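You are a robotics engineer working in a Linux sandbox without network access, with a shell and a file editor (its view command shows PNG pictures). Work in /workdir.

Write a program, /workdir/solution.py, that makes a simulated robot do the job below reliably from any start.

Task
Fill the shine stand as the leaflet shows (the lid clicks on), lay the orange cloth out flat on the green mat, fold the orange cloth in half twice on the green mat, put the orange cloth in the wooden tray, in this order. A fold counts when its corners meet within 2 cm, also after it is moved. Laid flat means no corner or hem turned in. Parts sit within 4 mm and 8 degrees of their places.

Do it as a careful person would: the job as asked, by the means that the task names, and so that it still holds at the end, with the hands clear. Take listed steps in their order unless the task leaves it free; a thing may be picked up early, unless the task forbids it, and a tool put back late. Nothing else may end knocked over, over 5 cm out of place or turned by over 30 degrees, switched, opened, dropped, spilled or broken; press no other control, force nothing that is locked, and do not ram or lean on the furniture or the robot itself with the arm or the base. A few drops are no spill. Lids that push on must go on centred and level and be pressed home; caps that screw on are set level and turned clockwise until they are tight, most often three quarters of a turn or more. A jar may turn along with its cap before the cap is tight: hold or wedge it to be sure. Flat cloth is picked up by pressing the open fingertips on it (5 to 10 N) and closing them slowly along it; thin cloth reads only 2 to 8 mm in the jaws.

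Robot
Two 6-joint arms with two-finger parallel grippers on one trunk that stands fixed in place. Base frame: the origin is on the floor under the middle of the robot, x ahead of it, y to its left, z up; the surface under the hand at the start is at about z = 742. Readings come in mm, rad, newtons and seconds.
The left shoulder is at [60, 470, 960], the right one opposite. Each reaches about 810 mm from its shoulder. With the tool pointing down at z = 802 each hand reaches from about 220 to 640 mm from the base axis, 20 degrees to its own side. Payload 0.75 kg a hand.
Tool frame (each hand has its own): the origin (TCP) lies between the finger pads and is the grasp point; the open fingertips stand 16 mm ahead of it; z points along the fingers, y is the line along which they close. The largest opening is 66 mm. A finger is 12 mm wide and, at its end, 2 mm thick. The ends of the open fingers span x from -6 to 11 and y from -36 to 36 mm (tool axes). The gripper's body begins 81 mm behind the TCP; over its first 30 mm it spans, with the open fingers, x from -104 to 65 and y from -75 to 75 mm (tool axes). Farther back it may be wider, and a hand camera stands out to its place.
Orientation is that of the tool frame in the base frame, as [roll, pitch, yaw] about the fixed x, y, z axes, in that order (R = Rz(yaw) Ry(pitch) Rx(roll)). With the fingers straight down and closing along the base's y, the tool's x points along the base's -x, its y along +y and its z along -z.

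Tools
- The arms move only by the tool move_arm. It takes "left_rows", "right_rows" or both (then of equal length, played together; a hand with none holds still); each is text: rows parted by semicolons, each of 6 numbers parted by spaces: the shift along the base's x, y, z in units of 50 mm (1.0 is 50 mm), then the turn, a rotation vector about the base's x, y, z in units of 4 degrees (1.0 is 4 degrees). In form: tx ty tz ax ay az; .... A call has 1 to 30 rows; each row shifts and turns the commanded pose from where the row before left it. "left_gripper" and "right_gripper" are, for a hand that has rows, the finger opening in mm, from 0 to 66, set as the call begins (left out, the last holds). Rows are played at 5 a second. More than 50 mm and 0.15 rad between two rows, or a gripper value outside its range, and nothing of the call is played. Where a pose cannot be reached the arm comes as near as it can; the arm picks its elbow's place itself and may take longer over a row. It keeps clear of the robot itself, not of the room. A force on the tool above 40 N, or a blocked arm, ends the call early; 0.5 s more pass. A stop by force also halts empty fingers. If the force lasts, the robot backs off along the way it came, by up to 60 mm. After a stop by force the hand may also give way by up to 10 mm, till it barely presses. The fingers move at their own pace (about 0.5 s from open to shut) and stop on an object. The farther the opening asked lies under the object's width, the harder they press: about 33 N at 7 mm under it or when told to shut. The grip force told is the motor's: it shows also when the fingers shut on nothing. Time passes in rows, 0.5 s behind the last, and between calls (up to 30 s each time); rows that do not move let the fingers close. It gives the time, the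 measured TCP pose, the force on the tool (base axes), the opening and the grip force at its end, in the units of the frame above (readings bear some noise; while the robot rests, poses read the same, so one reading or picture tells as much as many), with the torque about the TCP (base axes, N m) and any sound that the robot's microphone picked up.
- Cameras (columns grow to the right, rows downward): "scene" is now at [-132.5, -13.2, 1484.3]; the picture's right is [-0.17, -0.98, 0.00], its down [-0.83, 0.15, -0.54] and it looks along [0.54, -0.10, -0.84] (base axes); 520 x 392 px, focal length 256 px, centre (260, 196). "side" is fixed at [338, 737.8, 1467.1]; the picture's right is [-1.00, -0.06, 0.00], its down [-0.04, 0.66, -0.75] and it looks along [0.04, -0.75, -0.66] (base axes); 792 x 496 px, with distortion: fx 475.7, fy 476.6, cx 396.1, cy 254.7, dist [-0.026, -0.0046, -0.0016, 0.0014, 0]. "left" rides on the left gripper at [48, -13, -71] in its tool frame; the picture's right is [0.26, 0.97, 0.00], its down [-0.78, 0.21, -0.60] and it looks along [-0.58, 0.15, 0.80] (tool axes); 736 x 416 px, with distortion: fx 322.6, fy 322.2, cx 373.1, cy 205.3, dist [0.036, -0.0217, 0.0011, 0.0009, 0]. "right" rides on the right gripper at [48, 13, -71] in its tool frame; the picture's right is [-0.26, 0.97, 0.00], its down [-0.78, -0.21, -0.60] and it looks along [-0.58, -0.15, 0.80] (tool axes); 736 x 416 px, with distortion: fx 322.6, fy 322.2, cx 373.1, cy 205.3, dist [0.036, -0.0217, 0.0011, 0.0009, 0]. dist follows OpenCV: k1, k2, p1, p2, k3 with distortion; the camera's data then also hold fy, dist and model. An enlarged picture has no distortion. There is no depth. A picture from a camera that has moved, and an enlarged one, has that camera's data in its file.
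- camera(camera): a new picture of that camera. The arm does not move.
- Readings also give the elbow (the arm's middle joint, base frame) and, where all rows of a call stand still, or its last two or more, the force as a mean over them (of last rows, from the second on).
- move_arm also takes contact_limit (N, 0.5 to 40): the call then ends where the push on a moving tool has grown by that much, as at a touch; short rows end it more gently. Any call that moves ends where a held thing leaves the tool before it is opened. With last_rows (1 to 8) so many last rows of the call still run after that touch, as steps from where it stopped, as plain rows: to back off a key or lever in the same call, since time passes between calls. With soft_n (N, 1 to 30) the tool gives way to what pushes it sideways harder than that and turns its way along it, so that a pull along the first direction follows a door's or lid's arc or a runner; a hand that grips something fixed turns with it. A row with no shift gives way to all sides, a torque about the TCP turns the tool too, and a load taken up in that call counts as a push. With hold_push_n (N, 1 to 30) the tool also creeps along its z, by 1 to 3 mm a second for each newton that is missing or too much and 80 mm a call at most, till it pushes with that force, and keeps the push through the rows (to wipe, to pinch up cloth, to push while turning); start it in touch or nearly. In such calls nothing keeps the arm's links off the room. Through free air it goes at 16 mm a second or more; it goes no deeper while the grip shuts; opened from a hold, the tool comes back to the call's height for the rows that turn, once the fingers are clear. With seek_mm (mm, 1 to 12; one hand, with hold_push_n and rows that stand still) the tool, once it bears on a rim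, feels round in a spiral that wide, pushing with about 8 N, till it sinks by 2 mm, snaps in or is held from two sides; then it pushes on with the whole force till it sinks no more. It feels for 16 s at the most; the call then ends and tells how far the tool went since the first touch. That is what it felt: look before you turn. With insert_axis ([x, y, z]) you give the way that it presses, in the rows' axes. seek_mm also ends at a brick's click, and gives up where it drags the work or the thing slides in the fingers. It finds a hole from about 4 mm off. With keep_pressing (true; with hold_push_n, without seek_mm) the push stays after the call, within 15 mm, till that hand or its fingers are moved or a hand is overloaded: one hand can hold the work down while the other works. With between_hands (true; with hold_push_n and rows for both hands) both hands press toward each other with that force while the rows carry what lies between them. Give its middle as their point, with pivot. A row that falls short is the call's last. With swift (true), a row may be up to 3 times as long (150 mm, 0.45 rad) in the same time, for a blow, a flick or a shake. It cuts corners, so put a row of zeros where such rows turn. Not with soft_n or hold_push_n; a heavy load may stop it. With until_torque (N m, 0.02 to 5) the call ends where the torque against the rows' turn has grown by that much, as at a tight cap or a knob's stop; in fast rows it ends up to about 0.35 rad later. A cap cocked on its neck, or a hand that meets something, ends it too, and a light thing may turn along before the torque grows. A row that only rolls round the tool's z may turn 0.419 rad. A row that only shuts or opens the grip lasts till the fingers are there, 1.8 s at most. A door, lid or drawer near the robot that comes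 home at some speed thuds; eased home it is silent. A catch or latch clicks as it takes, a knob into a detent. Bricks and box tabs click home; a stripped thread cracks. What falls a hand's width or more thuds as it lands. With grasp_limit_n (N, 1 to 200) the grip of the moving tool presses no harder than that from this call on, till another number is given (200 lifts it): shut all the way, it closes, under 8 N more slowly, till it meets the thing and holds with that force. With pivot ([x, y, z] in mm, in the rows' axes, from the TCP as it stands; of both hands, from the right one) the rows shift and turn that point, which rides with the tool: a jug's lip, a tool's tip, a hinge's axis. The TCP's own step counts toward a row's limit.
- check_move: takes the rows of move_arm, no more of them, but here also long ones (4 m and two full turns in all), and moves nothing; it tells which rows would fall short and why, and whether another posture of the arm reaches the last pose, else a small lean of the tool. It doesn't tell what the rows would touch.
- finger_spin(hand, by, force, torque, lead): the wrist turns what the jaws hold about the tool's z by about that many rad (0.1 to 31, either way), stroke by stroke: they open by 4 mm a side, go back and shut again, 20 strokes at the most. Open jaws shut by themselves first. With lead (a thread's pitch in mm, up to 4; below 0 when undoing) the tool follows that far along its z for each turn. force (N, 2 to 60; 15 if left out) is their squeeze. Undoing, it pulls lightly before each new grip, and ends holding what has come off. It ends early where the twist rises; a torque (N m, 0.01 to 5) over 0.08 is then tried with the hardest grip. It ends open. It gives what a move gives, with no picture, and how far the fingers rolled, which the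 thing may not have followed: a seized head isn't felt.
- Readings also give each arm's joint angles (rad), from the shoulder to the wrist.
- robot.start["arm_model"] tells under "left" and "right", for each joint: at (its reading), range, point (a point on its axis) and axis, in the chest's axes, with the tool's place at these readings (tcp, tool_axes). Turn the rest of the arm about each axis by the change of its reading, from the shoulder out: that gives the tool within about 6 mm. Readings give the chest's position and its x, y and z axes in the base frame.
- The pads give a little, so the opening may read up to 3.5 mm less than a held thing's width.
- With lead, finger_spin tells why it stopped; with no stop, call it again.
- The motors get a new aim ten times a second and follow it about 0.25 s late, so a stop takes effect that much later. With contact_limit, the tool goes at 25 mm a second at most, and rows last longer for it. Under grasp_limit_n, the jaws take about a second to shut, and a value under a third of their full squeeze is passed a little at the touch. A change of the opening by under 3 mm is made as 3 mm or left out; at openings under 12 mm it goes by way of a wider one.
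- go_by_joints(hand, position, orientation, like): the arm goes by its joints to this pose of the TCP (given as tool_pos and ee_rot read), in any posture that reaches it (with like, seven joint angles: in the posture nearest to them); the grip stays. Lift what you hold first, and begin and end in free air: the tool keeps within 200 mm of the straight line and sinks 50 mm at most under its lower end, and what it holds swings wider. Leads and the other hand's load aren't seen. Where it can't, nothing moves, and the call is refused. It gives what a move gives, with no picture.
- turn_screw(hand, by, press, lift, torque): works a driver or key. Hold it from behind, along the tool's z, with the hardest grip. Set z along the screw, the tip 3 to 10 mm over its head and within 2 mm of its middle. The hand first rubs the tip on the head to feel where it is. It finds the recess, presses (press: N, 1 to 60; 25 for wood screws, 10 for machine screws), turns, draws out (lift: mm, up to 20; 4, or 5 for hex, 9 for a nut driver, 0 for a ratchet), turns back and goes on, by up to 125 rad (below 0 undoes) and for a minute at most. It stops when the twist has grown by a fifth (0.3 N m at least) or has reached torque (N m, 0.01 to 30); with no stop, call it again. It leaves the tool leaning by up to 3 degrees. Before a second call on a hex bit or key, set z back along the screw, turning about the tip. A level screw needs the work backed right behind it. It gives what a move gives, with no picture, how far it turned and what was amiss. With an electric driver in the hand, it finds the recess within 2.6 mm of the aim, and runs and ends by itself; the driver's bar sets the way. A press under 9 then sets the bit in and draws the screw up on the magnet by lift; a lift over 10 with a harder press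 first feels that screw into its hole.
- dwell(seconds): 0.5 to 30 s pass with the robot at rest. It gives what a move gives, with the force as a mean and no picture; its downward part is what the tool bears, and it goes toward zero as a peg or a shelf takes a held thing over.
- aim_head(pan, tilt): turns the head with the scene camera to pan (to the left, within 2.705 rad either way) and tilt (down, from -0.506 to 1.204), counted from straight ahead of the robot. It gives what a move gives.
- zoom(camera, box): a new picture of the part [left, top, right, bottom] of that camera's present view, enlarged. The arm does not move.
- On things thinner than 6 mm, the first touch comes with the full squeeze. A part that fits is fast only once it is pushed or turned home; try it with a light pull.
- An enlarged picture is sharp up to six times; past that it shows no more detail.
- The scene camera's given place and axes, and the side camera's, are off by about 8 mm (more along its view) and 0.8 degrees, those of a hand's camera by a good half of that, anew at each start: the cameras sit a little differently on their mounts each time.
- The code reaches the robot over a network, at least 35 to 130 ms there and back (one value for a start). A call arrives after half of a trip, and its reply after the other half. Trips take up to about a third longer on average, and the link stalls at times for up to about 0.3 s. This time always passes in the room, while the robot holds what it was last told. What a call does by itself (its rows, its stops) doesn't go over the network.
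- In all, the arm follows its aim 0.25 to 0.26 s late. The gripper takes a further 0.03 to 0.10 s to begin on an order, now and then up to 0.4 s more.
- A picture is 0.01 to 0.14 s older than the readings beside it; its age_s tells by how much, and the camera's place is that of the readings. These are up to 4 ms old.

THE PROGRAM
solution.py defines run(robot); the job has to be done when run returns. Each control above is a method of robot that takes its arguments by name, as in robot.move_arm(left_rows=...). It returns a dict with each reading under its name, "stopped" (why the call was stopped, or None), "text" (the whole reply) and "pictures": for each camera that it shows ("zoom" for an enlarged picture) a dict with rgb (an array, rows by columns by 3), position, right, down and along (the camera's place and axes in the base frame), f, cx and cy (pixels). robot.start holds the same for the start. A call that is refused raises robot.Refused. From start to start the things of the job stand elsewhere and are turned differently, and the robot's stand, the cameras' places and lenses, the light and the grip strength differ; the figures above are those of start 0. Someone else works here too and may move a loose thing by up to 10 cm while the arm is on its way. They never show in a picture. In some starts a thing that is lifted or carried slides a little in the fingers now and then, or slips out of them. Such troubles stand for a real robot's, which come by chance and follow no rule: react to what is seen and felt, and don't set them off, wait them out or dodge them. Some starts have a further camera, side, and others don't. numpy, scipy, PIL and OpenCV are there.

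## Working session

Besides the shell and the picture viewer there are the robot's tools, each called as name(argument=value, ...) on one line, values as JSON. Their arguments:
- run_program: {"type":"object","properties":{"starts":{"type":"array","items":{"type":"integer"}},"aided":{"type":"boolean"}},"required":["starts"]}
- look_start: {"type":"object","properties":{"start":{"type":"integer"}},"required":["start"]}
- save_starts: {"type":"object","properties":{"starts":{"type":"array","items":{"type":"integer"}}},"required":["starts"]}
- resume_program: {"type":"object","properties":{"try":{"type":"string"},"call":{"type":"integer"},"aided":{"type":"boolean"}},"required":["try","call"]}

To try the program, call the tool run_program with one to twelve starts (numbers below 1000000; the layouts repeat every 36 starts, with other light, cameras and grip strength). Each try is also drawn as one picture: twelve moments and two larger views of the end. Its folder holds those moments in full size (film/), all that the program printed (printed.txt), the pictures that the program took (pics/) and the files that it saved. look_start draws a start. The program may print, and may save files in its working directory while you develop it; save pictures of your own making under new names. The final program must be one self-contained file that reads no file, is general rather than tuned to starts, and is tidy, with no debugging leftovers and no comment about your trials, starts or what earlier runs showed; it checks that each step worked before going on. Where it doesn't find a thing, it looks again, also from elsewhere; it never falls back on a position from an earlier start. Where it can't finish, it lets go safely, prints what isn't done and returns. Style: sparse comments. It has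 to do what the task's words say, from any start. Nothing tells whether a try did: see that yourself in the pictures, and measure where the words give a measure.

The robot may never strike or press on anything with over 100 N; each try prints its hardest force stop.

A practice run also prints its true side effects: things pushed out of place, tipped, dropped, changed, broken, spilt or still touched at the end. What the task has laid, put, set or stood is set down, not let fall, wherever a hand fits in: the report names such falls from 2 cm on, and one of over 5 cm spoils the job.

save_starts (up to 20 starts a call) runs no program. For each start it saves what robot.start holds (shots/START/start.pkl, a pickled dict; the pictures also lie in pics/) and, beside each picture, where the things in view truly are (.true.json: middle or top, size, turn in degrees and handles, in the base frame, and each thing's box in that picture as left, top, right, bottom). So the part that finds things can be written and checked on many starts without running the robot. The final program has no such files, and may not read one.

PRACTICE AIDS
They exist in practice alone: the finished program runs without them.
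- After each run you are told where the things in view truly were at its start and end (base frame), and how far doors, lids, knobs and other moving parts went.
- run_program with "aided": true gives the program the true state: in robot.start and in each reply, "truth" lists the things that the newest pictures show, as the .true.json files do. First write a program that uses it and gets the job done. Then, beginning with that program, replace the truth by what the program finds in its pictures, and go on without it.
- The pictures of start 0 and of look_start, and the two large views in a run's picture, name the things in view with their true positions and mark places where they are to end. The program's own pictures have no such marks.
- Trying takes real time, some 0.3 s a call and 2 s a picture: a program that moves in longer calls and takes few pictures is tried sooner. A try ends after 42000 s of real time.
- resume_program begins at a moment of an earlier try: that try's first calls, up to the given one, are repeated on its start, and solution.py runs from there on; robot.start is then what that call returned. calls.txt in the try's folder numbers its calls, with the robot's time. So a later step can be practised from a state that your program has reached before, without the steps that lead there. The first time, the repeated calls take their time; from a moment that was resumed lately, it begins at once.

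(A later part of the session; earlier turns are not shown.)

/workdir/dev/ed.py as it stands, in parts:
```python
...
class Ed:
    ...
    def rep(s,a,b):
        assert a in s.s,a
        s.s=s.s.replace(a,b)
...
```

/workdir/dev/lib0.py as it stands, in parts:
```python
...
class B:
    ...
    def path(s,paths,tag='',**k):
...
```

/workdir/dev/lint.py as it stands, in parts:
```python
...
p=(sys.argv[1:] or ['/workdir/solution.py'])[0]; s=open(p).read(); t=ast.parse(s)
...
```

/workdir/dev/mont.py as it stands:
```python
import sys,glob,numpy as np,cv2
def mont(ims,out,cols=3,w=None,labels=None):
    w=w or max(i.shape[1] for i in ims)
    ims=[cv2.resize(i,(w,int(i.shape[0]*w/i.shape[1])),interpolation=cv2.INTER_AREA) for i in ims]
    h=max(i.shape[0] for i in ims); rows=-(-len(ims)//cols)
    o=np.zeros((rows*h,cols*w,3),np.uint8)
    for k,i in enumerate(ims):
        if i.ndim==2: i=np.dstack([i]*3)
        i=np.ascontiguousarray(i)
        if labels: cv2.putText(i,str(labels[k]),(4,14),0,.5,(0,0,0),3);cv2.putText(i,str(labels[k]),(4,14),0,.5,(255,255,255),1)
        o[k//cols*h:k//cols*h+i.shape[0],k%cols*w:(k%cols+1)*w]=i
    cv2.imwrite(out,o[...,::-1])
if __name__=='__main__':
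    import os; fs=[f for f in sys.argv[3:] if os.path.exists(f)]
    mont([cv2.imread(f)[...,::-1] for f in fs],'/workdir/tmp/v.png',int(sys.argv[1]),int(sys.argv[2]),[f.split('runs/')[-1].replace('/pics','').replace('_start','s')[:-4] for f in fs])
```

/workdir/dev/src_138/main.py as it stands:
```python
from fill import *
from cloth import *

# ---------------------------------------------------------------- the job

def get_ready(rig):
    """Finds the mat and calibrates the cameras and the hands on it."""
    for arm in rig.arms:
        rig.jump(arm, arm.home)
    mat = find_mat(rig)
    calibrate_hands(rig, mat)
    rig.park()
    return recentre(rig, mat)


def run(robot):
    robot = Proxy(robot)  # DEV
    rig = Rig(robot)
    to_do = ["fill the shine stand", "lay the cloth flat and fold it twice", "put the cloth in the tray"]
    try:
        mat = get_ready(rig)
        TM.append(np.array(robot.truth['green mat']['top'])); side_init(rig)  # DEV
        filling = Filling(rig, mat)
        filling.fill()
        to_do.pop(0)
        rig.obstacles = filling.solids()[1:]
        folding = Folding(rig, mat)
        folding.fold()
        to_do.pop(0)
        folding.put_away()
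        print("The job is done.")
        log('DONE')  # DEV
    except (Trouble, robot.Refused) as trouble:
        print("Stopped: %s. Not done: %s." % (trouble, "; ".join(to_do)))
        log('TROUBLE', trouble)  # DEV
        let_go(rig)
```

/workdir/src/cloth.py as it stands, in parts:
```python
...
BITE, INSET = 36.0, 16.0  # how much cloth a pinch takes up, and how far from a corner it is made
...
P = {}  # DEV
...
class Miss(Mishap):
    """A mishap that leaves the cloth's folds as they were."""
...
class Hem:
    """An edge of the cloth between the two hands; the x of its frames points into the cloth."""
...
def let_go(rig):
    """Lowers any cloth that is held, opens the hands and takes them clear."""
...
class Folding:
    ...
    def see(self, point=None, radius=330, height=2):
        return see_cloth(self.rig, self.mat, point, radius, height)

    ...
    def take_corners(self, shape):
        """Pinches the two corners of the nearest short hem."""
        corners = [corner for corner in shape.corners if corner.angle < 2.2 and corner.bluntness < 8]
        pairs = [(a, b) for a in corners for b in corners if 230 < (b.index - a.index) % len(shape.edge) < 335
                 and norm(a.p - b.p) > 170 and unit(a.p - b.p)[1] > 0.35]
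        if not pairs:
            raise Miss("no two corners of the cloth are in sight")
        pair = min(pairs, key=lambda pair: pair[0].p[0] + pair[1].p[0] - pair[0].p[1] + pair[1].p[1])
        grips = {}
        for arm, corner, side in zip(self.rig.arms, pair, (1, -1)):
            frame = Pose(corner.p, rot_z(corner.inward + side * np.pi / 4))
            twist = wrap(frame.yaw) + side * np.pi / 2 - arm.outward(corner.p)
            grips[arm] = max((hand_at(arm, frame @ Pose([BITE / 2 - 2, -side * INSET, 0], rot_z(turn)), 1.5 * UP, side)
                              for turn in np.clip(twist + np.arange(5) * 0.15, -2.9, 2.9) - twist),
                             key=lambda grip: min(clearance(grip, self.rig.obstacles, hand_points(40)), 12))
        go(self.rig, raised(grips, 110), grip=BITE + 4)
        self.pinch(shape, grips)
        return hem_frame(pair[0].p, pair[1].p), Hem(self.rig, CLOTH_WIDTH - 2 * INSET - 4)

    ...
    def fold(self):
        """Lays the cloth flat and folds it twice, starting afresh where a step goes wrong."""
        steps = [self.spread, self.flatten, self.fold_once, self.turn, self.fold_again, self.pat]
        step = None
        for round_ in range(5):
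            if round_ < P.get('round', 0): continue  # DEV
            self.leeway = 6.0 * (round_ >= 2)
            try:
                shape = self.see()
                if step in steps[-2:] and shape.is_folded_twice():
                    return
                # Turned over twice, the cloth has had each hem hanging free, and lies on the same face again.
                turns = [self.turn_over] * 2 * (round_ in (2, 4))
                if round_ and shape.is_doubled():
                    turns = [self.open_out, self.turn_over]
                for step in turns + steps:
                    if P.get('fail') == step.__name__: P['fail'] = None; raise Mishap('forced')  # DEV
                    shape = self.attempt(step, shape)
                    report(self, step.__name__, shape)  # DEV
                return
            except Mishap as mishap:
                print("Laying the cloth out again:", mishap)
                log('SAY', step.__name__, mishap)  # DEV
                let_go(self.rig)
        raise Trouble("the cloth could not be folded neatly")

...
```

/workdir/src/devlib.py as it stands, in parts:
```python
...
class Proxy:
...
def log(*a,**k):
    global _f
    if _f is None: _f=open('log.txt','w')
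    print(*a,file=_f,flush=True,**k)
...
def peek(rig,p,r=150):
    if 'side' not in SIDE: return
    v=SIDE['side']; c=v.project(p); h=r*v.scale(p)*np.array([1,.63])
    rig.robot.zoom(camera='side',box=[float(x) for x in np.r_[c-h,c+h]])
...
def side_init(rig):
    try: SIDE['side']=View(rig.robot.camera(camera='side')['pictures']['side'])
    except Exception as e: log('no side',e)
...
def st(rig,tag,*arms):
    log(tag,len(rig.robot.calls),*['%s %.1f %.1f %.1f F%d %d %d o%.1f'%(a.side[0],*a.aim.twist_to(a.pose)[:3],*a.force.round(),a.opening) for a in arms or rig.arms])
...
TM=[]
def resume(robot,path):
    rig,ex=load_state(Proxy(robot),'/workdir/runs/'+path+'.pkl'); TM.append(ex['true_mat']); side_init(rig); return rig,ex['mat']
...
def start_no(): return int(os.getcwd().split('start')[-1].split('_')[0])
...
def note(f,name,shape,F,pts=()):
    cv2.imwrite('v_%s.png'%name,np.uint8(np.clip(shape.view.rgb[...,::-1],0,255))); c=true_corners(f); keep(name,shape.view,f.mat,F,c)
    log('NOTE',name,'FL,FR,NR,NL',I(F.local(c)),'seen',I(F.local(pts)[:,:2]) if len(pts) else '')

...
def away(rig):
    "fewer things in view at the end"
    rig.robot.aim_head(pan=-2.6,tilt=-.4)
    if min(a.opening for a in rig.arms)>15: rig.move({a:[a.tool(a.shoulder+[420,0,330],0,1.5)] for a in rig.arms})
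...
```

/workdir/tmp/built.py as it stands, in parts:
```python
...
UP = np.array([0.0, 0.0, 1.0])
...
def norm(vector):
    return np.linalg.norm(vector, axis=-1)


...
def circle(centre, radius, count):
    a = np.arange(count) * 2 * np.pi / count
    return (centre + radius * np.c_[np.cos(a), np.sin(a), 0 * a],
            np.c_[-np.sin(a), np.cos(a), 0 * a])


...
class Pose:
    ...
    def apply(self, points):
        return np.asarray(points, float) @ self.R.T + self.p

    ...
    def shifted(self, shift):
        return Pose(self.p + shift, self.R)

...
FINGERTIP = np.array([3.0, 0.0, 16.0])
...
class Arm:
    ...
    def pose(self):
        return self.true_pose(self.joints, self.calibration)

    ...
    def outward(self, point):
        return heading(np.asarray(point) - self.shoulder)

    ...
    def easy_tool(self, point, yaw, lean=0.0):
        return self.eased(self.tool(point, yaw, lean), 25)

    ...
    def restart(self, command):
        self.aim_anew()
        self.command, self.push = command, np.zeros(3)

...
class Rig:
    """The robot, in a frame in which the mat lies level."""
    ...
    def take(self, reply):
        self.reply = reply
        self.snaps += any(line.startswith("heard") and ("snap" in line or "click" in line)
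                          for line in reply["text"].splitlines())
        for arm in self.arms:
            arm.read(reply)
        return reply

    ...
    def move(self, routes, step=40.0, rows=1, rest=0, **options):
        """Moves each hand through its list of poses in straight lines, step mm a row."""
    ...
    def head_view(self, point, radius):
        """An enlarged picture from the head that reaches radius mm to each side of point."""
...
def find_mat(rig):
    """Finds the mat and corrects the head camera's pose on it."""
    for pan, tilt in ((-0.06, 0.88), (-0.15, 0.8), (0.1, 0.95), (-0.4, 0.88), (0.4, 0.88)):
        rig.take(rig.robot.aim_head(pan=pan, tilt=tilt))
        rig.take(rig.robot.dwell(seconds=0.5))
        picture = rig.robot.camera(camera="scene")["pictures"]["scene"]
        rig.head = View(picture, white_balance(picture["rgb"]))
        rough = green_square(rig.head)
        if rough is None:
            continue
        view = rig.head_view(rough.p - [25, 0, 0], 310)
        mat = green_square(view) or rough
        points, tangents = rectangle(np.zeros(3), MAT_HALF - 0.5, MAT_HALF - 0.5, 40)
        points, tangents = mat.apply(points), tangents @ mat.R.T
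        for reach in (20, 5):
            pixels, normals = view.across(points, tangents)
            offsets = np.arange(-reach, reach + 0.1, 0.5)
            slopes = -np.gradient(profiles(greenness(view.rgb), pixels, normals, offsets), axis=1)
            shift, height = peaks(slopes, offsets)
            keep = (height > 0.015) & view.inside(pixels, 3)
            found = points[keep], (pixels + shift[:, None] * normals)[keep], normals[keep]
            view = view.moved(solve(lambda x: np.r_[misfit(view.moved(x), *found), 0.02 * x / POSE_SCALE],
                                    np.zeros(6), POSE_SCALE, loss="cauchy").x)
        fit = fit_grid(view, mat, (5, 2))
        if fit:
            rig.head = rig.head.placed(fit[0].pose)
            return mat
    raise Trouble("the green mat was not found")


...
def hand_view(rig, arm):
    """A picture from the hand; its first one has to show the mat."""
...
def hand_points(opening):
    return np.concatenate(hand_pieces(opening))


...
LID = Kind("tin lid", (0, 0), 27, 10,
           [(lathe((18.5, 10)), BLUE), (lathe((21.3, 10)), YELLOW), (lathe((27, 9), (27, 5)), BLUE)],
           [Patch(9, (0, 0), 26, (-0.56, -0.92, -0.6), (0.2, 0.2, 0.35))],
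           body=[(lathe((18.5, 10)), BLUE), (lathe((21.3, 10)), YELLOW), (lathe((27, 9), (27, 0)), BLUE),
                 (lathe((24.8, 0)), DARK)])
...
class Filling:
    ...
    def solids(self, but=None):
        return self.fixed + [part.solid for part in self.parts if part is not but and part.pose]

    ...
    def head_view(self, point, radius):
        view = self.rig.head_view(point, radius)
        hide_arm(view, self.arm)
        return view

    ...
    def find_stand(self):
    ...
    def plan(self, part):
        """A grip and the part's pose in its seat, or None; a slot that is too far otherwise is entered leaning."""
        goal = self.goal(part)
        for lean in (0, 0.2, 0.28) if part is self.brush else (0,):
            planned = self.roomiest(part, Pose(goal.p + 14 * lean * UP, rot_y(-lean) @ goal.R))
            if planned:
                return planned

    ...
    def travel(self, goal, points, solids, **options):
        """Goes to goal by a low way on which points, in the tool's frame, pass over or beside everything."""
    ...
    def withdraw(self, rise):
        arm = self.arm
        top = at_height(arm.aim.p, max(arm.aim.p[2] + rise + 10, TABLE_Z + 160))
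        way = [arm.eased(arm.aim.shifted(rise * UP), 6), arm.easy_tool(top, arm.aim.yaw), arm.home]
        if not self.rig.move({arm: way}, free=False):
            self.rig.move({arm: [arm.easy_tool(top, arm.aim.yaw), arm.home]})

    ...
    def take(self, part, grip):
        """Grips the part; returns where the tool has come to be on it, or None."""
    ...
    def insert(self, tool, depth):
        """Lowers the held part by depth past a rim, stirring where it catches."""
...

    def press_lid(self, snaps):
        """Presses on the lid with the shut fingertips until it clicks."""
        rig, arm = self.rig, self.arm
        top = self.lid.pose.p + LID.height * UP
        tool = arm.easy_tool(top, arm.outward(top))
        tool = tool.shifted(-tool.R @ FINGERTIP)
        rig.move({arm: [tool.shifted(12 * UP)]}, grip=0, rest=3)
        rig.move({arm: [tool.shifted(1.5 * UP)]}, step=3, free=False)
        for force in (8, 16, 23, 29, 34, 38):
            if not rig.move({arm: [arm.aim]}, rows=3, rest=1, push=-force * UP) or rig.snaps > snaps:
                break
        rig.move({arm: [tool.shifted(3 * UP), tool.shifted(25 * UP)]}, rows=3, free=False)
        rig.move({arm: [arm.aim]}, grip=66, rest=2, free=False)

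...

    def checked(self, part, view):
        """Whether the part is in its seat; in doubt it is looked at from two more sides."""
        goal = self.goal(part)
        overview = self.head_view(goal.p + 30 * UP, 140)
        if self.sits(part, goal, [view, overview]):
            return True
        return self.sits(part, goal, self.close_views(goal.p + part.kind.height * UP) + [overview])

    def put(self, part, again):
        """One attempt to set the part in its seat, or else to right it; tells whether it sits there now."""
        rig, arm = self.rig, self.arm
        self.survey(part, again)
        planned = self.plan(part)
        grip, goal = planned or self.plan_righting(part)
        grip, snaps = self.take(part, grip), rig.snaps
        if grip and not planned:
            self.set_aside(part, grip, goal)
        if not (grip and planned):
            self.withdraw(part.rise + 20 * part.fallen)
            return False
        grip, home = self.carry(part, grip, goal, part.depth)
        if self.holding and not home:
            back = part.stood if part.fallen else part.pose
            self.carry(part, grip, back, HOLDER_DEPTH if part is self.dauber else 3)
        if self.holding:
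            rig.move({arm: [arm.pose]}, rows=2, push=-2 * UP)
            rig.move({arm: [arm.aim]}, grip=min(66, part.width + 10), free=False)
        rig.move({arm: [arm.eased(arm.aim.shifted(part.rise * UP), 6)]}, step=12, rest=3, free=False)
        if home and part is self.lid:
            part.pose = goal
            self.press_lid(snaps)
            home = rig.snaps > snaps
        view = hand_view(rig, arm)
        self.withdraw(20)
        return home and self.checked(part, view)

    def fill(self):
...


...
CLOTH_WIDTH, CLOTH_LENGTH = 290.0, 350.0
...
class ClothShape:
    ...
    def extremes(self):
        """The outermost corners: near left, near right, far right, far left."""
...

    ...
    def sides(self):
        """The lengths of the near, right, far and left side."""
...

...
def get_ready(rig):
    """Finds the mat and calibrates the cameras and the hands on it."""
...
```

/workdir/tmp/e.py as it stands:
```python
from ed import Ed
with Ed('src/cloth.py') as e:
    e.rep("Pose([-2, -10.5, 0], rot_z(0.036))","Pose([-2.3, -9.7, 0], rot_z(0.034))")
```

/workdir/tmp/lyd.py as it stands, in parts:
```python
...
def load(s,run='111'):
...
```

```bash
cd /workdir; cp -r src dev/src_150; python3 dev/mont.py 2 700 runs/150_start961/v_flat0.png runs/150_start986/v_open_out.png; ls shots | head -80; ls cache | head -80; cat dev/res_stow.py
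```

```text
0
1
10
104
11
12
13
14
15
16
17
2
225
252
253
254
255
256
257
258
259
260
261
262
263
264
265
266
267
268
269
288
289
290
291
292
293
294
295
296
297
298
299
3
300
301
302
303
304
305
324
325
326
327
328
329
330
331
332
333
334
335
336
337
338
339
340
341
360
361
362
363
364
365
366
367
368
369
370
371
0.pkl
1.pkl
10.pkl
11.pkl
12.pkl
13.pkl
14.pkl
15.pkl
16.pkl
17.pkl
2.pkl
3.pkl
39.pkl
4.pkl
5.pkl
6.pkl
7.pkl
8.pkl
837.pkl
9.pkl
import sys; sys.path.insert(0,'/workdir/src')
from cloth import *
def run(robot):
    try:
        rig,mat=resume(robot,'066_start%d/fold2'%start_no()); virtual_stand(mat); f=Folding(rig,mat); s=f.see(None,330,6)
        s=again(f,f.face_tray,s); note(f,'face',s,mat); log('RESULT face',spread(true_corners(f),2)); checkpoint(rig,mat,'face')
        again(f,f.stow,s)
    except Trouble as e: log('TROUBLE',e)
    away(rig)
```

View /workdir/tmp/v.png

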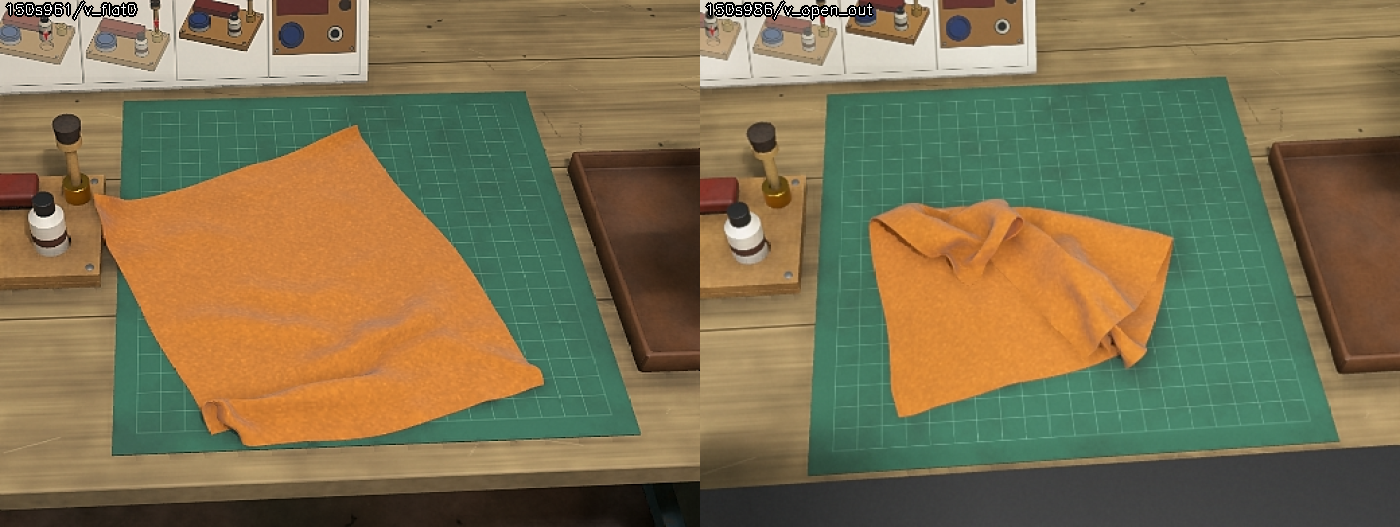

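save_starts(starts=[968])

```text
shots/968: start.pkl, pics/000_scene.true.json, pics/000_right.true.json, pics/000_left.true.json, pics/000_side.true.json
```

```bash
cd /workdir; PYTHONPATH=dev python3 - <<'EOF'
from ed import Ed
with Ed('src/cloth.py') as e:
    e.rep('''        """Pinches the two corners of the nearest short hem."""
''','''        """Pinches the two corners of the nearest short hem, or else the ends of the near edge."""
''')
    e.rep('''        if not pairs:
            raise Miss("no two corners of the cloth are in sight")
        pair = min(pairs, key=lambda pair: pair[0].p[0] + pair[1].p[0] - pair[0].p[1] + pair[1].p[1])
''','''        pair = min(pairs or [shape.extremes()[:2]], key=lambda pair: (pair[0].p @ [1, -1, 0] + pair[1].p @ [1, 1, 0]))
        width = CLOTH_WIDTH if pairs else min(CLOTH_WIDTH, norm(pair[0].p - pair[1].p))
        if not pairs: log('RESULT loose', round(width))  # DEV
        if width < 150:
            raise Miss("no two corners of the cloth are in sight")
''')
    e.rep('''Hem(self.rig, CLOTH_WIDTH - 2 * INSET - 4)''','''Hem(self.rig, width - 2 * INSET - 4)''')
    e.rep('''key=lambda pair: (pair[0].p @ [1, -1, 0] + pair[1].p @ [1, 1, 0]))''','''key=lambda pair: pair[0].p @ [1, -1, 0] + pair[1].p @ [1, 1, 0])''')
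with Ed('src/fill.py') as e:
    e.rep('''    def press_lid(self, snaps):
        """Presses on the lid with the shut fingertips until it clicks."""
        rig, arm = self.rig, self.arm
        top = self.lid.pose.p + LID.height * UP
        tool = arm.easy_tool(top, arm.outward(top))
        tool = tool.shifted(-tool.R @ FINGERTIP)
        rig.move({arm: [tool.shifted(12 * UP)]}, grip=0, rest=3)
        rig.move({arm: [tool.shifted(1.5 * UP)]}, step=3, free=False)
        for force''','''    def tips_on(self, part):
        """The hand with its shut fingertips on the middle of the part's top."""
        top = part.pose.apply(part.kind.height * UP)
        tool = self.arm.easy_tool(top, self.arm.outward(top))
        return tool.shifted(-tool.R @ FINGERTIP)

    def rub_in(self, part):
        """Presses on a part that lies askew over its seat and moves it about, so that it drops in."""
        rig, arm, tool = self.rig, self.arm, self.tips_on(part)
        way = (self.goal(part).p - part.pose.p) * [1, 1, 0]
        self.travel(tool.shifted(12 * UP), hand_points(0), self.solids(), grip=0)
        rig.move({arm: [tool.shifted(1.5 * UP)]}, step=3, free=False)
        rig.move({arm: [tool]}, rows=2, push=-9 * UP)
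        round_seat = circle(way - 3 * UP, 5, 8)[0]
        rig.move({arm: [tool.shifted(shift) for shift in (*round_seat, *round_seat, way - 3 * UP)]}, push=-9 * UP)
        st(rig, '  rubbed', arm)  # DEV
        rig.move({arm: [arm.aim.shifted(6 * UP), arm.aim.shifted(30 * UP)]}, rows=3, free=False)
        rig.move({arm: [arm.aim]}, grip=66, rest=2, free=False)

    def press_lid(self, snaps):
        """Presses on the lid with the shut fingertips until it clicks."""
        rig, arm, tool = self.rig, self.arm, self.tips_on(self.lid)
        rig.move({arm: [tool.shifted(12 * UP)]}, grip=0, rest=3)
        rig.move({arm: [tool.shifted(1.5 * UP)]}, step=3, free=False)
        for force''')
    e.rep('''    def checked(self, part, view):
        """Whether the part is in its seat; in doubt it is looked at from two more sides."""
        goal = self.goal(part)
''','''    def checked(self, part, view):
        """Whether the part is in its seat; in doubt it is looked at from two more sides."""
        goal = self.goal(part)
''')
    e.rep('''        planned = self.plan(part)
        grip, goal = planned or''','''        planned = self.plan(part)
        if part is self.brush and not (planned or part.fallen) and norm(part.pose.p - self.goal(part).p) < 15:
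            self.rub_in(part)
            view = hand_view(rig, arm)
            self.withdraw(20)
            return self.checked(part, view)
        grip, goal = planned or''')
EOF
cat > dev/res_151.py <<'EOF'
import sys; sys.path.insert(0,'/workdir/src')
from main import *
def run(robot):
    n=start_no()
    if n==968:
        first=robot.start; robot=Proxy(robot); robot.start=pickle.load(open('/workdir/shots/968/start.pkl','rb'))
        rig=Rig(robot); rig.take(robot.dwell(seconds=.5))
        for a in rig.arms: a.restart(a.reading)
        mat=get_ready(rig); TM.append(np.array(robot.truth['green mat']['top'])); side_init(rig)
        f=Filling(rig,mat); f.find_stand()
        f.tin.pose=f.goal(f.tin); f.lid.pose=f.goal(f.lid); f.brush.stood=f.goal(f.brush); f.brush.seen_in=rig.head_view(f.middle,330)
        try:
            for k in range(3):
                ok=f.put(f.brush,True); log('RESULT put',ok); peek(rig,f.goal(f.brush).p,100)
                if ok: break
        except Trouble as e: log('TROUBLE',e)
    else:
        rig,mat=resume(robot,'150_start%d/%s'%(n,{961:'flat0',986:'open_out'}[n])); f=Folding(rig,mat)
        P['round']={961:2,986:1}[n]
        try:
            f.fold(); log('DONE')
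        except Trouble as e: log('TROUBLE',e); let_go(rig); note(f,'end',f.see(),mat)
    away(rig)
EOF
python3 dev/build.py tmp/built.py && python3 dev/lint.py tmp/built.py; cp dev/res_151.py solution.py; python3 -c "import solution"; grep -n "def hand_points" -A22 src/clear.py
```

```text
undefined set() lines 2381
41:def hand_points(opening):
42-    return np.concatenate(hand_pieces(opening))
43-
44-
45-def hide(view, points):
46-    cv2.fillConvexPoly(view.hidden, cv2.convexHull(np.int32(np.clip(view.project(points), -9999, 9999))), 1)
47-
48-
49-def covered(view, clouds):
50-    view = copy.deepcopy(view)
51-    for points in clouds:
52-        hide(view, points)
53-    return view
54-
55-
56-def hide_arm(view, arm):
57-    """Marks what the arm covers in a picture from the head."""
58-    shoulder, elbow, wrist = (block(point - 35, point + 35, 70) + arm.calibration[12:]
59-                              for point in arm.chain(arm.joints + arm.calibration[:6])[1][1:4])
60-    links = [np.r_[shoulder, elbow], np.r_[elbow, wrist]]
61-    for points in links + [arm.pose.apply(piece) for piece in hand_pieces(arm.opening)]:
62-        hide(view, points)
63-
```

resume_program(try="150_start968", call=118, aided=true)

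```text
start 968: the program ran to its end; ended at 256 s after 57 calls; force stops 0; side effects: none; picture: runs/152_start968/film.png
truly, at the start (base frame, mm): small wax tin middle [475.0, 125.0, 754.0], turned 47.0 degrees; white lotion bottle middle [363.0, 171.0, 775.0], turned 76.0 degrees; red shine brush middle [460.0, 213.0, 755.0], turned 163.0 degrees; dauber middle [505.0, 280.0, 797.0], turned -90.0 degrees; blue tin lid middle [611.0, 325.0, 745.0], turned -119.0 degrees; orange cloth middle [557.0, -133.0, 753.0], its own corners [[646.0, -34.0, 744.0], [709.0, -179.0, 743.0], [503.0, -273.0, 743.0], [382.0, -41.0, 743.0]], 52% lying open; green mat top [595.0, -150.0, 742.0], turned -90.0 degrees; wooden tray top [565.0, -500.0, 745.0], turned -90.0 degrees; steel shank middle [455.0, 400.0, 762.0], turned 0.0 degrees; cork filler middle [560.0, 400.0, 762.0], turned 0.0 degrees; pale heel lift middle [455.0, 491.0, 763.0], turned -90.0 degrees; dark heel lift middle [560.0, 491.0, 763.0], turned -90.0 degrees
truly, at the end (base frame, mm): small wax tin middle [595.0, 226.0, 762.0], turned 107.0 degrees; white lotion bottle middle [363.0, 171.0, 775.0], turned 76.0 degrees; red shine brush middle [656.0, 200.0, 763.0], turned -90.0 degrees; dauber middle [505.0, 280.0, 797.0], turned -90.0 degrees; blue tin lid middle [595.0, 226.0, 774.0], turned -89.0 degrees; orange cloth middle [557.0, -133.0, 753.0], its own corners [[646.0, -34.0, 744.0], [709.0, -179.0, 743.0], [503.0, -273.0, 743.0], [382.0, -41.0, 743.0]], 52% lying open; green mat top [595.0, -150.0, 742.0], turned -90.0 degrees; wooden tray top [565.0, -500.0, 745.0], turned -90.0 degrees
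```

resume_program(try="150_start961", call=306, aided=true)

```text
start 961: the program ran to its end; ended at 832 s after 202 calls; force stops 0; side effects: none; picture: runs/153_start961/film.png
truly, at the start (base frame, mm): small wax tin middle [346.0, 109.0, 754.0], turned 102.0 degrees; white lotion bottle middle [346.0, 324.0, 775.0], turned -108.0 degrees; red shine brush middle [435.0, 107.0, 756.0], turned -115.0 degrees; dauber middle [455.0, 280.0, 797.0], turned -90.0 degrees; blue tin lid middle [374.0, 229.0, 745.0], turned 83.0 degrees; orange cloth middle [559.0, -182.0, 752.0], its own corners [[654.0, -90.0, 743.0], [704.0, -241.0, 743.0], [505.0, -317.0, 743.0], [396.0, -73.0, 743.0]], 53% lying open; green mat top [545.0, -150.0, 742.0], turned -90.0 degrees; wooden tray top [515.0, -500.0, 745.0], turned -90.0 degrees; steel shank middle [405.0, 400.0, 762.0], turned 0.0 degrees; cork filler middle [510.0, 400.0, 762.0], turned 0.0 degrees
truly, at the end (base frame, mm): small wax tin middle [545.0, 226.0, 762.0], turned 133.0 degrees; white lotion bottle middle [545.0, 131.0, 783.0], turned -123.0 degrees; red shine brush middle [605.0, 201.0, 763.0], turned -90.0 degrees; dauber middle [606.0, 110.0, 801.0], turned -90.0 degrees; blue tin lid middle [545.0, 226.0, 774.0], turned 70.0 degrees; orange cloth middle [513.0, -140.0, 744.0], its own corners [[317.0, -9.0, 747.0], [365.0, -281.0, 743.0], [697.0, -268.0, 753.0], [649.0, 7.0, 756.0]], 99% lying open; green mat top [545.0, -150.0, 742.0], turned -90.0 degrees; wooden tray top [515.0, -500.0, 745.0], turned -90.0 degrees
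Laying the cloth out again: the cloth does not lie flat
Laying the cloth out again: the cloth does not lie flat
Trying again: the pinch missed
Laying the cloth out again: the cloth does not lie flat
```

resume_program(try="150_start986", call=254, aided=true)

```text
start 986: the program ran to its end; ended at 841 s after 278 calls; force stops 0; side effects: none; picture: runs/154_start986/film.png
truly, at the start (base frame, mm): small wax tin middle [255.0, 252.0, 754.0], turned 127.0 degrees; white lotion bottle middle [319.0, 380.0, 775.0], turned 158.0 degrees; red shine brush middle [340.0, 201.0, 755.0], turned -108.0 degrees; dauber middle [355.0, 330.0, 797.0], turned -90.0 degrees; blue tin lid middle [245.0, 359.0, 745.0], turned -142.0 degrees; orange cloth middle [499.0, -142.0, 753.0], its own corners [[602.0, -55.0, 744.0], [644.0, -208.0, 743.0], [432.0, -277.0, 743.0], [331.0, -29.0, 743.0]], 53% lying open; green mat top [445.0, -100.0, 742.0], turned -90.0 degrees; wooden tray top [415.0, -450.0, 745.0], turned -90.0 degrees; cork filler middle [410.0, 450.0, 762.0], turned 0.0 degrees; steel shank middle [305.0, 450.0, 762.0], turned 0.0 degrees; dark heel lift middle [410.0, 541.0, 763.0], turned -90.0 degrees; pale heel lift middle [305.0, 541.0, 763.0], turned -90.0 degrees; steel toe plate middle [516.0, 538.0, 761.0], turned -90.0 degrees; pale heel lift middle [410.0, 636.0, 763.0], turned -90.0 degrees; leaflet middle [779.0, 100.0, 873.0], turned -90.0 degrees; dark heel lift middle [305.0, 636.0, 763.0], turned -90.0 degrees
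truly, at the end (base frame, mm): small wax tin middle [445.0, 275.0, 762.0], turned 111.0 degrees; white lotion bottle middle [445.0, 181.0, 783.0], turned 173.0 degrees; red shine brush middle [505.0, 251.0, 763.0], turned -90.0 degrees; dauber middle [506.0, 159.0, 801.0], turned -90.0 degrees; blue tin lid middle [445.0, 275.0, 774.0], turned -171.0 degrees; orange cloth middle [410.0, -64.0, 749.0], its own corners [[448.0, -171.0, 751.0], [436.0, -167.0, 756.0], [456.0, -154.0, 745.0], [440.0, -153.0, 746.0]], 27% lying open; green mat top [445.0, -100.0, 742.0], turned -90.0 degrees; wooden tray top [415.0, -450.0, 745.0], turned -90.0 degrees
Laying the cloth out again: the cloth does not lie flat
Laying the cloth out again: the cloth does not lie flat
Laying the cloth out again: the cloth does not lie flat
Trying again: the pinch missed
[ WARN:0@1285.100] global loadsave.cpp:1063 imwrite_ Unsupported depth image for selected encoder is fallbacked to CV_8U.
```

```bash
cd /workdir; head -3 solution.py; for d in 152_start968 153_start961 154_start986; do echo == $d; grep -E "RESULT|SAY|is_flat|TROUBLE|DONE|rubbed|placed|plan|fallen" runs/$d/log.txt | cut -c1-170; done
```

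```text
import sys; sys.path.insert(0,'/workdir/src')
from main import *
def run(robot):
== 152_start968
  fallen 240 0.88 [659.9 194.6 767.3] [-0.  -0.1  1. ] TRUE -0.0 -0.6 0.7 t6
  rubbed 49 l 1.0 2.3 1.5 F8 -4 5 o0.0
  placed 0.76 [ 1.5 -0.4 -2. ] [-1.5  0.  -1.6] TRUE -0.2 -0.7 0.0 t0
RESULT put True
== 153_start961
RESULT loose 289
RESULT flat 0.46 [283,70,205,237]
SAY flatten the cloth does not lie flat
RESULT flat 0.91 [281,318,271,273]
is_flat [298,340,264,332] [3,9,6,5] [51,81,98,120] 44 0.956
is_flat [306,342,264,342] [3,8,6,4] [67,82,97,119] 18 0.968
SAY flatten the cloth does not lie flat
RESULT loose 290
SAY spread the pinch missed
RESULT loose 284
RESULT flat 0.96 [282,316,278,311]
is_flat [290,347,296,317] [4,11,2,7] [110,95,92,126] 0 1.004
is_flat [286,349,295,323] [4,10,3,8] [107,94,94,127] 0 1.012
SAY flatten the cloth does not lie flat
TROUBLE the cloth could not be folded neatly
== 154_start986
RESULT loose 219
RESULT flat 0.5 [213,49,185,209]
SAY flatten the cloth does not lie flat
RESULT loose 241
RESULT loose 238
RESULT flat 0.88 [277,250,282,344]
SAY flatten the cloth does not lie flat
RESULT flat 0.85 [279,277,274,342]
SAY flatten the cloth does not lie flat
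SAY turn_over the pinch missed
RESULT flat 0.99 [290,347,293,349]
is_flat [300,345,300,358] [2,2,8,2] [85,91,125,77] 0 1.023
RESULT flat 0.99 [290,351,297,349]
is_flat [300,345,300,358] [2,2,8,2] [85,91,125,77] 0 1.023
RESULT f1 xy 25 3d 27 [[8, -13, 4], [19, -15, -11]]
RESULT f2 xy 23 3d 26 [[-1,-1,13],[-16,1,15],[3,15,3],[-13,14,4]]
RESULT pat xy 24 3d 26
DONE
```

```bash
cd /workdir; PYTHONPATH=dev python3 - <<'EOF'
from ed import Ed
with Ed('src/cloth.py') as e:
    e.rep("for round_ in range(5):","for round_ in range(7):")
    e.rep("(round_ in (2, 4))","(round_ in (2, 4, 6))")
EOF
python3 dev/build.py solution.py && python3 dev/lint.py solution.py; python3 -c "import solution; print('import ok')"; cp solution.py dev/solution_155.py; rm -rf dev/src_155; cp -r src dev/src_155; grep -nE "DEV|truth|pickle|open\(|imwrite|log\(" solution.py | grep -v "np.log"; awk 'length>120' solution.py | wc -l; diff dev/solution_138.py solution.py
```

```text
undefined set() lines 2381
import ok
0
4c4
< from itertools import product
---
> from itertools import cycle, product
137a138,140
> MAT_TINT = np.array([0.607, 1.0, 0.819])  # the mat's red, green and blue in a picture without a cast
> 
> 
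141,142c144,146
<     def __init__(self, picture):
<         self.rgb = picture["rgb"]
---
>     def __init__(self, picture, gains=(1, 1, 1)):
>         self.gains = gains
>         self.rgb = picture["rgb"] * np.float32(gains)
230a235,241
> def white_balance(rgb):
>     """The gains that give the greenest part of a picture the mat's own tint."""
>     green = blur(greenness(rgb), 2)
>     colour = np.median(rgb[green > np.percentile(green, 99.5) - 0.05], 0) + 8
>     return np.clip(MAT_TINT * colour[1] / colour, 0.65, 1.5)
> 
> 
271c282
<         self.calibration = np.zeros(15)
---
>         self.calibration, self.gains = np.zeros(15), None
532c543,544
<         return View(self.robot.zoom(camera="scene", box=box)["pictures"]["zoom"]).placed(self.head.pose)
---
>         picture = self.robot.zoom(camera="scene", box=box)["pictures"]["zoom"]
>         return View(picture, self.head.gains).placed(self.head.pose)
595c607,608
<         rig.head = View(rig.robot.camera(camera="scene")["pictures"]["scene"])
---
>         picture = rig.robot.camera(camera="scene")["pictures"]["scene"]
>         rig.head = View(picture, white_balance(picture["rgb"]))
665c678,682
<     view = View(rig.robot.camera(camera=arm.side)["pictures"][arm.side]).placed(arm.mount(arm.calibration))
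---
>     """A picture from the hand; its first one has to show the mat."""
>     picture = rig.robot.camera(camera=arm.side)["pictures"][arm.side]
>     if arm.gains is None:
>         arm.gains = white_balance(picture["rgb"])
>     view = View(picture, arm.gains).placed(arm.mount(arm.calibration))
1461a1479,1496
>     def tips_on(self, part):
>         """The hand with its shut fingertips on the middle of the part's top."""
>         top = part.pose.apply(part.kind.height * UP)
>         tool = self.arm.easy_tool(top, self.arm.outward(top))
>         return tool.shifted(-tool.R @ FINGERTIP)
> 
>     def rub_in(self, part):
>         """Presses on a part that lies askew over its seat and moves it about, so that it drops in."""
>         rig, arm, tool = self.rig, self.arm, self.tips_on(part)
>         way = (self.goal(part).p - part.pose.p) * [1, 1, 0]
>         self.travel(tool.shifted(12 * UP), hand_points(0), self.solids(), grip=0)
>         rig.move({arm: [tool.shifted(1.5 * UP)]}, step=3, free=False)
>         rig.move({arm: [tool]}, rows=2, push=-9 * UP)
>         round_seat = circle(way - 3 * UP, 5, 8)[0]
>         rig.move({arm: [tool.shifted(shift) for shift in (*round_seat, *round_seat, way - 3 * UP)]}, push=-9 * UP)
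>         rig.move({arm: [arm.aim.shifted(6 * UP), arm.aim.shifted(30 * UP)]}, rows=3, free=False)
>         rig.move({arm: [arm.aim]}, grip=66, rest=2, free=False)
> 
1464,1467c1499
<         rig, arm = self.rig, self.arm
<         top = self.lid.pose.p + LID.height * UP
<         tool = arm.easy_tool(top, arm.outward(top))
<         tool = tool.shifted(-tool.R @ FINGERTIP)
---
>         rig, arm, tool = self.rig, self.arm, self.tips_on(self.lid)
1500a1533,1537
>         if part is self.brush and not (planned or part.fallen) and norm(part.pose.p - self.goal(part).p) < 15:
>             self.rub_in(part)
>             view = hand_view(rig, arm)
>             self.withdraw(20)
>             return self.checked(part, view)
1579c1616
< def unclipped(rgb):
---
> def unclipped(view):
1581c1618
<     red, green, blue = np.moveaxis(rgb + 8.0, -1, 0)
---
>     red, green, blue = np.moveaxis(view.rgb + 8.0, -1, 0)
1583c1620,1621
<     return np.dstack([rgb[..., 0] + likely * np.clip((blur(rgb[..., 0], 0.8) - 240) / 8, 0, 1), rgb[..., 1:]])
---
>     clipped = np.clip((blur(view.rgb[..., 0], 0.8) / view.gains[0] - 240) / 8, 0, 1)
>     return np.dstack([view.rgb[..., 0] + likely * clipped, view.rgb[..., 1:]])
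1586,1587c1624,1625
< def chroma(rgb):
<     logs = np.log(blur(unclipped(rgb), 0.8) + 8)
---
> def chroma(view):
>     logs = np.log(blur(unclipped(view), 0.8) + 8)
1595,1596c1633,1634
<     tint = chroma(view.rgb)
<     red, light = tint[..., 0], blur(unclipped(view.rgb)[..., 0], 0.8)
---
>     tint = chroma(view)
>     red, light = tint[..., 0], blur(unclipped(view)[..., 0], 0.8)
1687c1725
<         scale, light = self.view.scale(self.centre), blur(unclipped(self.view.rgb)[..., 0], 0.7)
---
>         scale, light = self.view.scale(self.centre), blur(unclipped(self.view)[..., 0], 0.7)
1706c1744
<         return self.creases(14) < 17 and np.abs(self.sides() - [CLOTH_WIDTH + 6, CLOTH_LENGTH / 2 + 3] * 2).max() < 19
---
>         return self.creases(14) < 17 and np.abs(self.sides() - [CLOTH_WIDTH + 6, CLOTH_LENGTH / 2] * 2).max() < 23
1716c1754
<         red = sample(chroma(view.rgb), view.project(points))[..., 0] * [[1], [-1]]
---
>         red = sample(chroma(view), view.project(points))[..., 0] * [[1], [-1]]
1765c1803
<     like = (chroma(view.rgb) > 0.72 * np.median(chroma(earlier.view.rgb)[earlier.mask], 0)).all(2)
---
>     like = (chroma(view) > 0.72 * np.median(chroma(earlier.view)[earlier.mask], 0)).all(2)
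1812d1849
<         self.loose = 0.0  # how much more than usual of the cloth hangs past the fingers
1885c1922,1923
<         self.round, self.leeway = 0, 0.0  # the leeway is for small flaws that outlast turning the cloth over
---
>         self.leeway = 0.0  # for small flaws that outlast turning the cloth over
>         self.sides = cycle((-1, 1))  # the hands take turns at catching an upper corner
1937c1975
<         """Pinches the two corners of the nearest short hem."""
---
>         """Pinches the two corners of the nearest short hem, or else the ends of the near edge."""
1941c1979,1981
<         if not pairs:
---
>         pair = min(pairs or [shape.extremes()[:2]], key=lambda pair: pair[0].p @ [1, -1, 0] + pair[1].p @ [1, 1, 0])
>         width = CLOTH_WIDTH if pairs else min(CLOTH_WIDTH, norm(pair[0].p - pair[1].p))
>         if width < 150:
1943d1982
<         pair = min(pairs, key=lambda pair: pair[0].p[0] + pair[1].p[0] - pair[0].p[1] + pair[1].p[1])
1953c1992
<         return hem_frame(pair[0].p, pair[1].p), Hem(self.rig, CLOTH_WIDTH - 2 * INSET - 4)
---
>         return hem_frame(pair[0].p, pair[1].p), Hem(self.rig, width - 2 * INSET - 4)
1962,1965c2001,2002
<     def take_hem(self, shape):
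<         """Pinches two corners; of a cloth that has been folded the upper ones, with all fingers on that layer."""
<         if not (self.round and shape.is_doubled()):
<             return self.take_corners(shape)
---
>     def open_out(self, shape):
>         """Turns the upper layer of a doubled cloth back by one corner, till the lower hem lies bare."""
1968,1971c2005,2018
<         frame, hem = self.over_hem(shape, 29, BITE + 4)
<         frame, hem.span = frame @ Pose([0, -4, 0]), hem.span - 8
<         self.pinch(shape, hem.at(frame, 29, 3))
<         if max(arm.opening for arm in self.rig.arms) > 3.1:
---
>         side = next(self.sides)
>         arm = self.left if side > 0 else self.right
>         left, right = (corner.p for corner in shape.extremes()[:2])
>         frame, half = hem_frame(left, right), norm(left - right) / 2
> 
>         def at(x, inset, z):
>             return {arm: hand_at(arm, frame, [x, side * (half - inset) - 4, z], side)}
> 
>         go(self.rig, at(29, 20, 130), grip=BITE + 4)
>         self.pinch(shape, at(29, 20, 3))
>         carry(self.rig, at(70, 24, 90), step=15)
>         lower = frame.local(self.see(shape.centre, 240).corner_toward(frame, (-1, side)).p)
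>         if norm(lower - [0, side * half, 0]) > 35:
>             carry(self.rig, at(26, 16, 22), step=15)
1973,1974c2020,2022
<         hem.loose = 12.0
<         return frame, hem
---
>         carry(self.rig, at(130, 24, 140), at(195, 28, 150), at(170, 70, 90), at(140, 75, 30), step=20)
>         let_go(self.rig)
>         return self.see()
1979c2027
<         _, hem = self.take_hem(shape)
---
>         _, hem = self.take_corners(shape)
1992,1993c2040,2041
<         hem.carry(frame, (62 + hem.loose, 40, 35), step=18)
<         hem.release(frame @ Pose([10 + hem.loose, 0, 0]))
---
>         hem.carry(frame, (62, 40, 35), step=18)
>         hem.release(frame @ Pose([10, 0, 0]))
2012c2060
<     def lay_free_hem(self, frame, hem):
---
>     def lay_free_hem(self, frame, hem, curled=False):
2019,2020c2067,2071
<         # The hanging hem is brushed along the mat, so that it cannot tuck under.
<         hem.carry(place, (-85, hang + 24), (33, hang - 25), (half + 8, hang - half + 12), step=25, rest=2)
---
>         # The hanging hem is brushed along the mat, so that it cannot tuck under; a curled one for longer.
>         if curled:
>             hem.carry(place, (-85, hang + 8), (-60, hang), (20, hang - 8), step=12)
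>         start = [] if curled else [(-85, hang + 24)]
>         hem.carry(place, *start, (33, hang - 25), (half + 8, hang - half + 12), step=25, rest=2)
2025,2026c2076,2077
<         frame, hem = self.take_hem(shape)
<         place = self.lay_free_hem(Pose(frame.p, self.mat.R), hem)
---
>         frame, hem = self.take_corners(shape)
>         place = self.lay_free_hem(Pose(frame.p, self.mat.R), hem, True)
2050c2101
<         if max(norm(gaps).max() - 24, -16 - gaps[int(slant > 0), 0]) > self.leeway or not shape.is_folded_once():
---
>         if max(norm(gaps).max() - 28, -16 - gaps[int(slant > 0), 0]) > self.leeway or not shape.is_folded_once():
2206,2207c2257,2258
<         for round_ in range(5):
<             self.round, self.leeway = round_, 6.0 * (round_ >= 2)
---
>         for round_ in range(7):
>             self.leeway = 6.0 * (round_ >= 2)
2213c2264,2267
<                 for step in [self.turn_over] * 2 * (round_ in (2, 4)) + steps:
---
>                 turns = [self.turn_over] * 2 * (round_ in (2, 4, 6))
>                 if round_ and shape.is_doubled():
>                     turns = [self.open_out, self.turn_over]
>                 for step in turns + steps:
```

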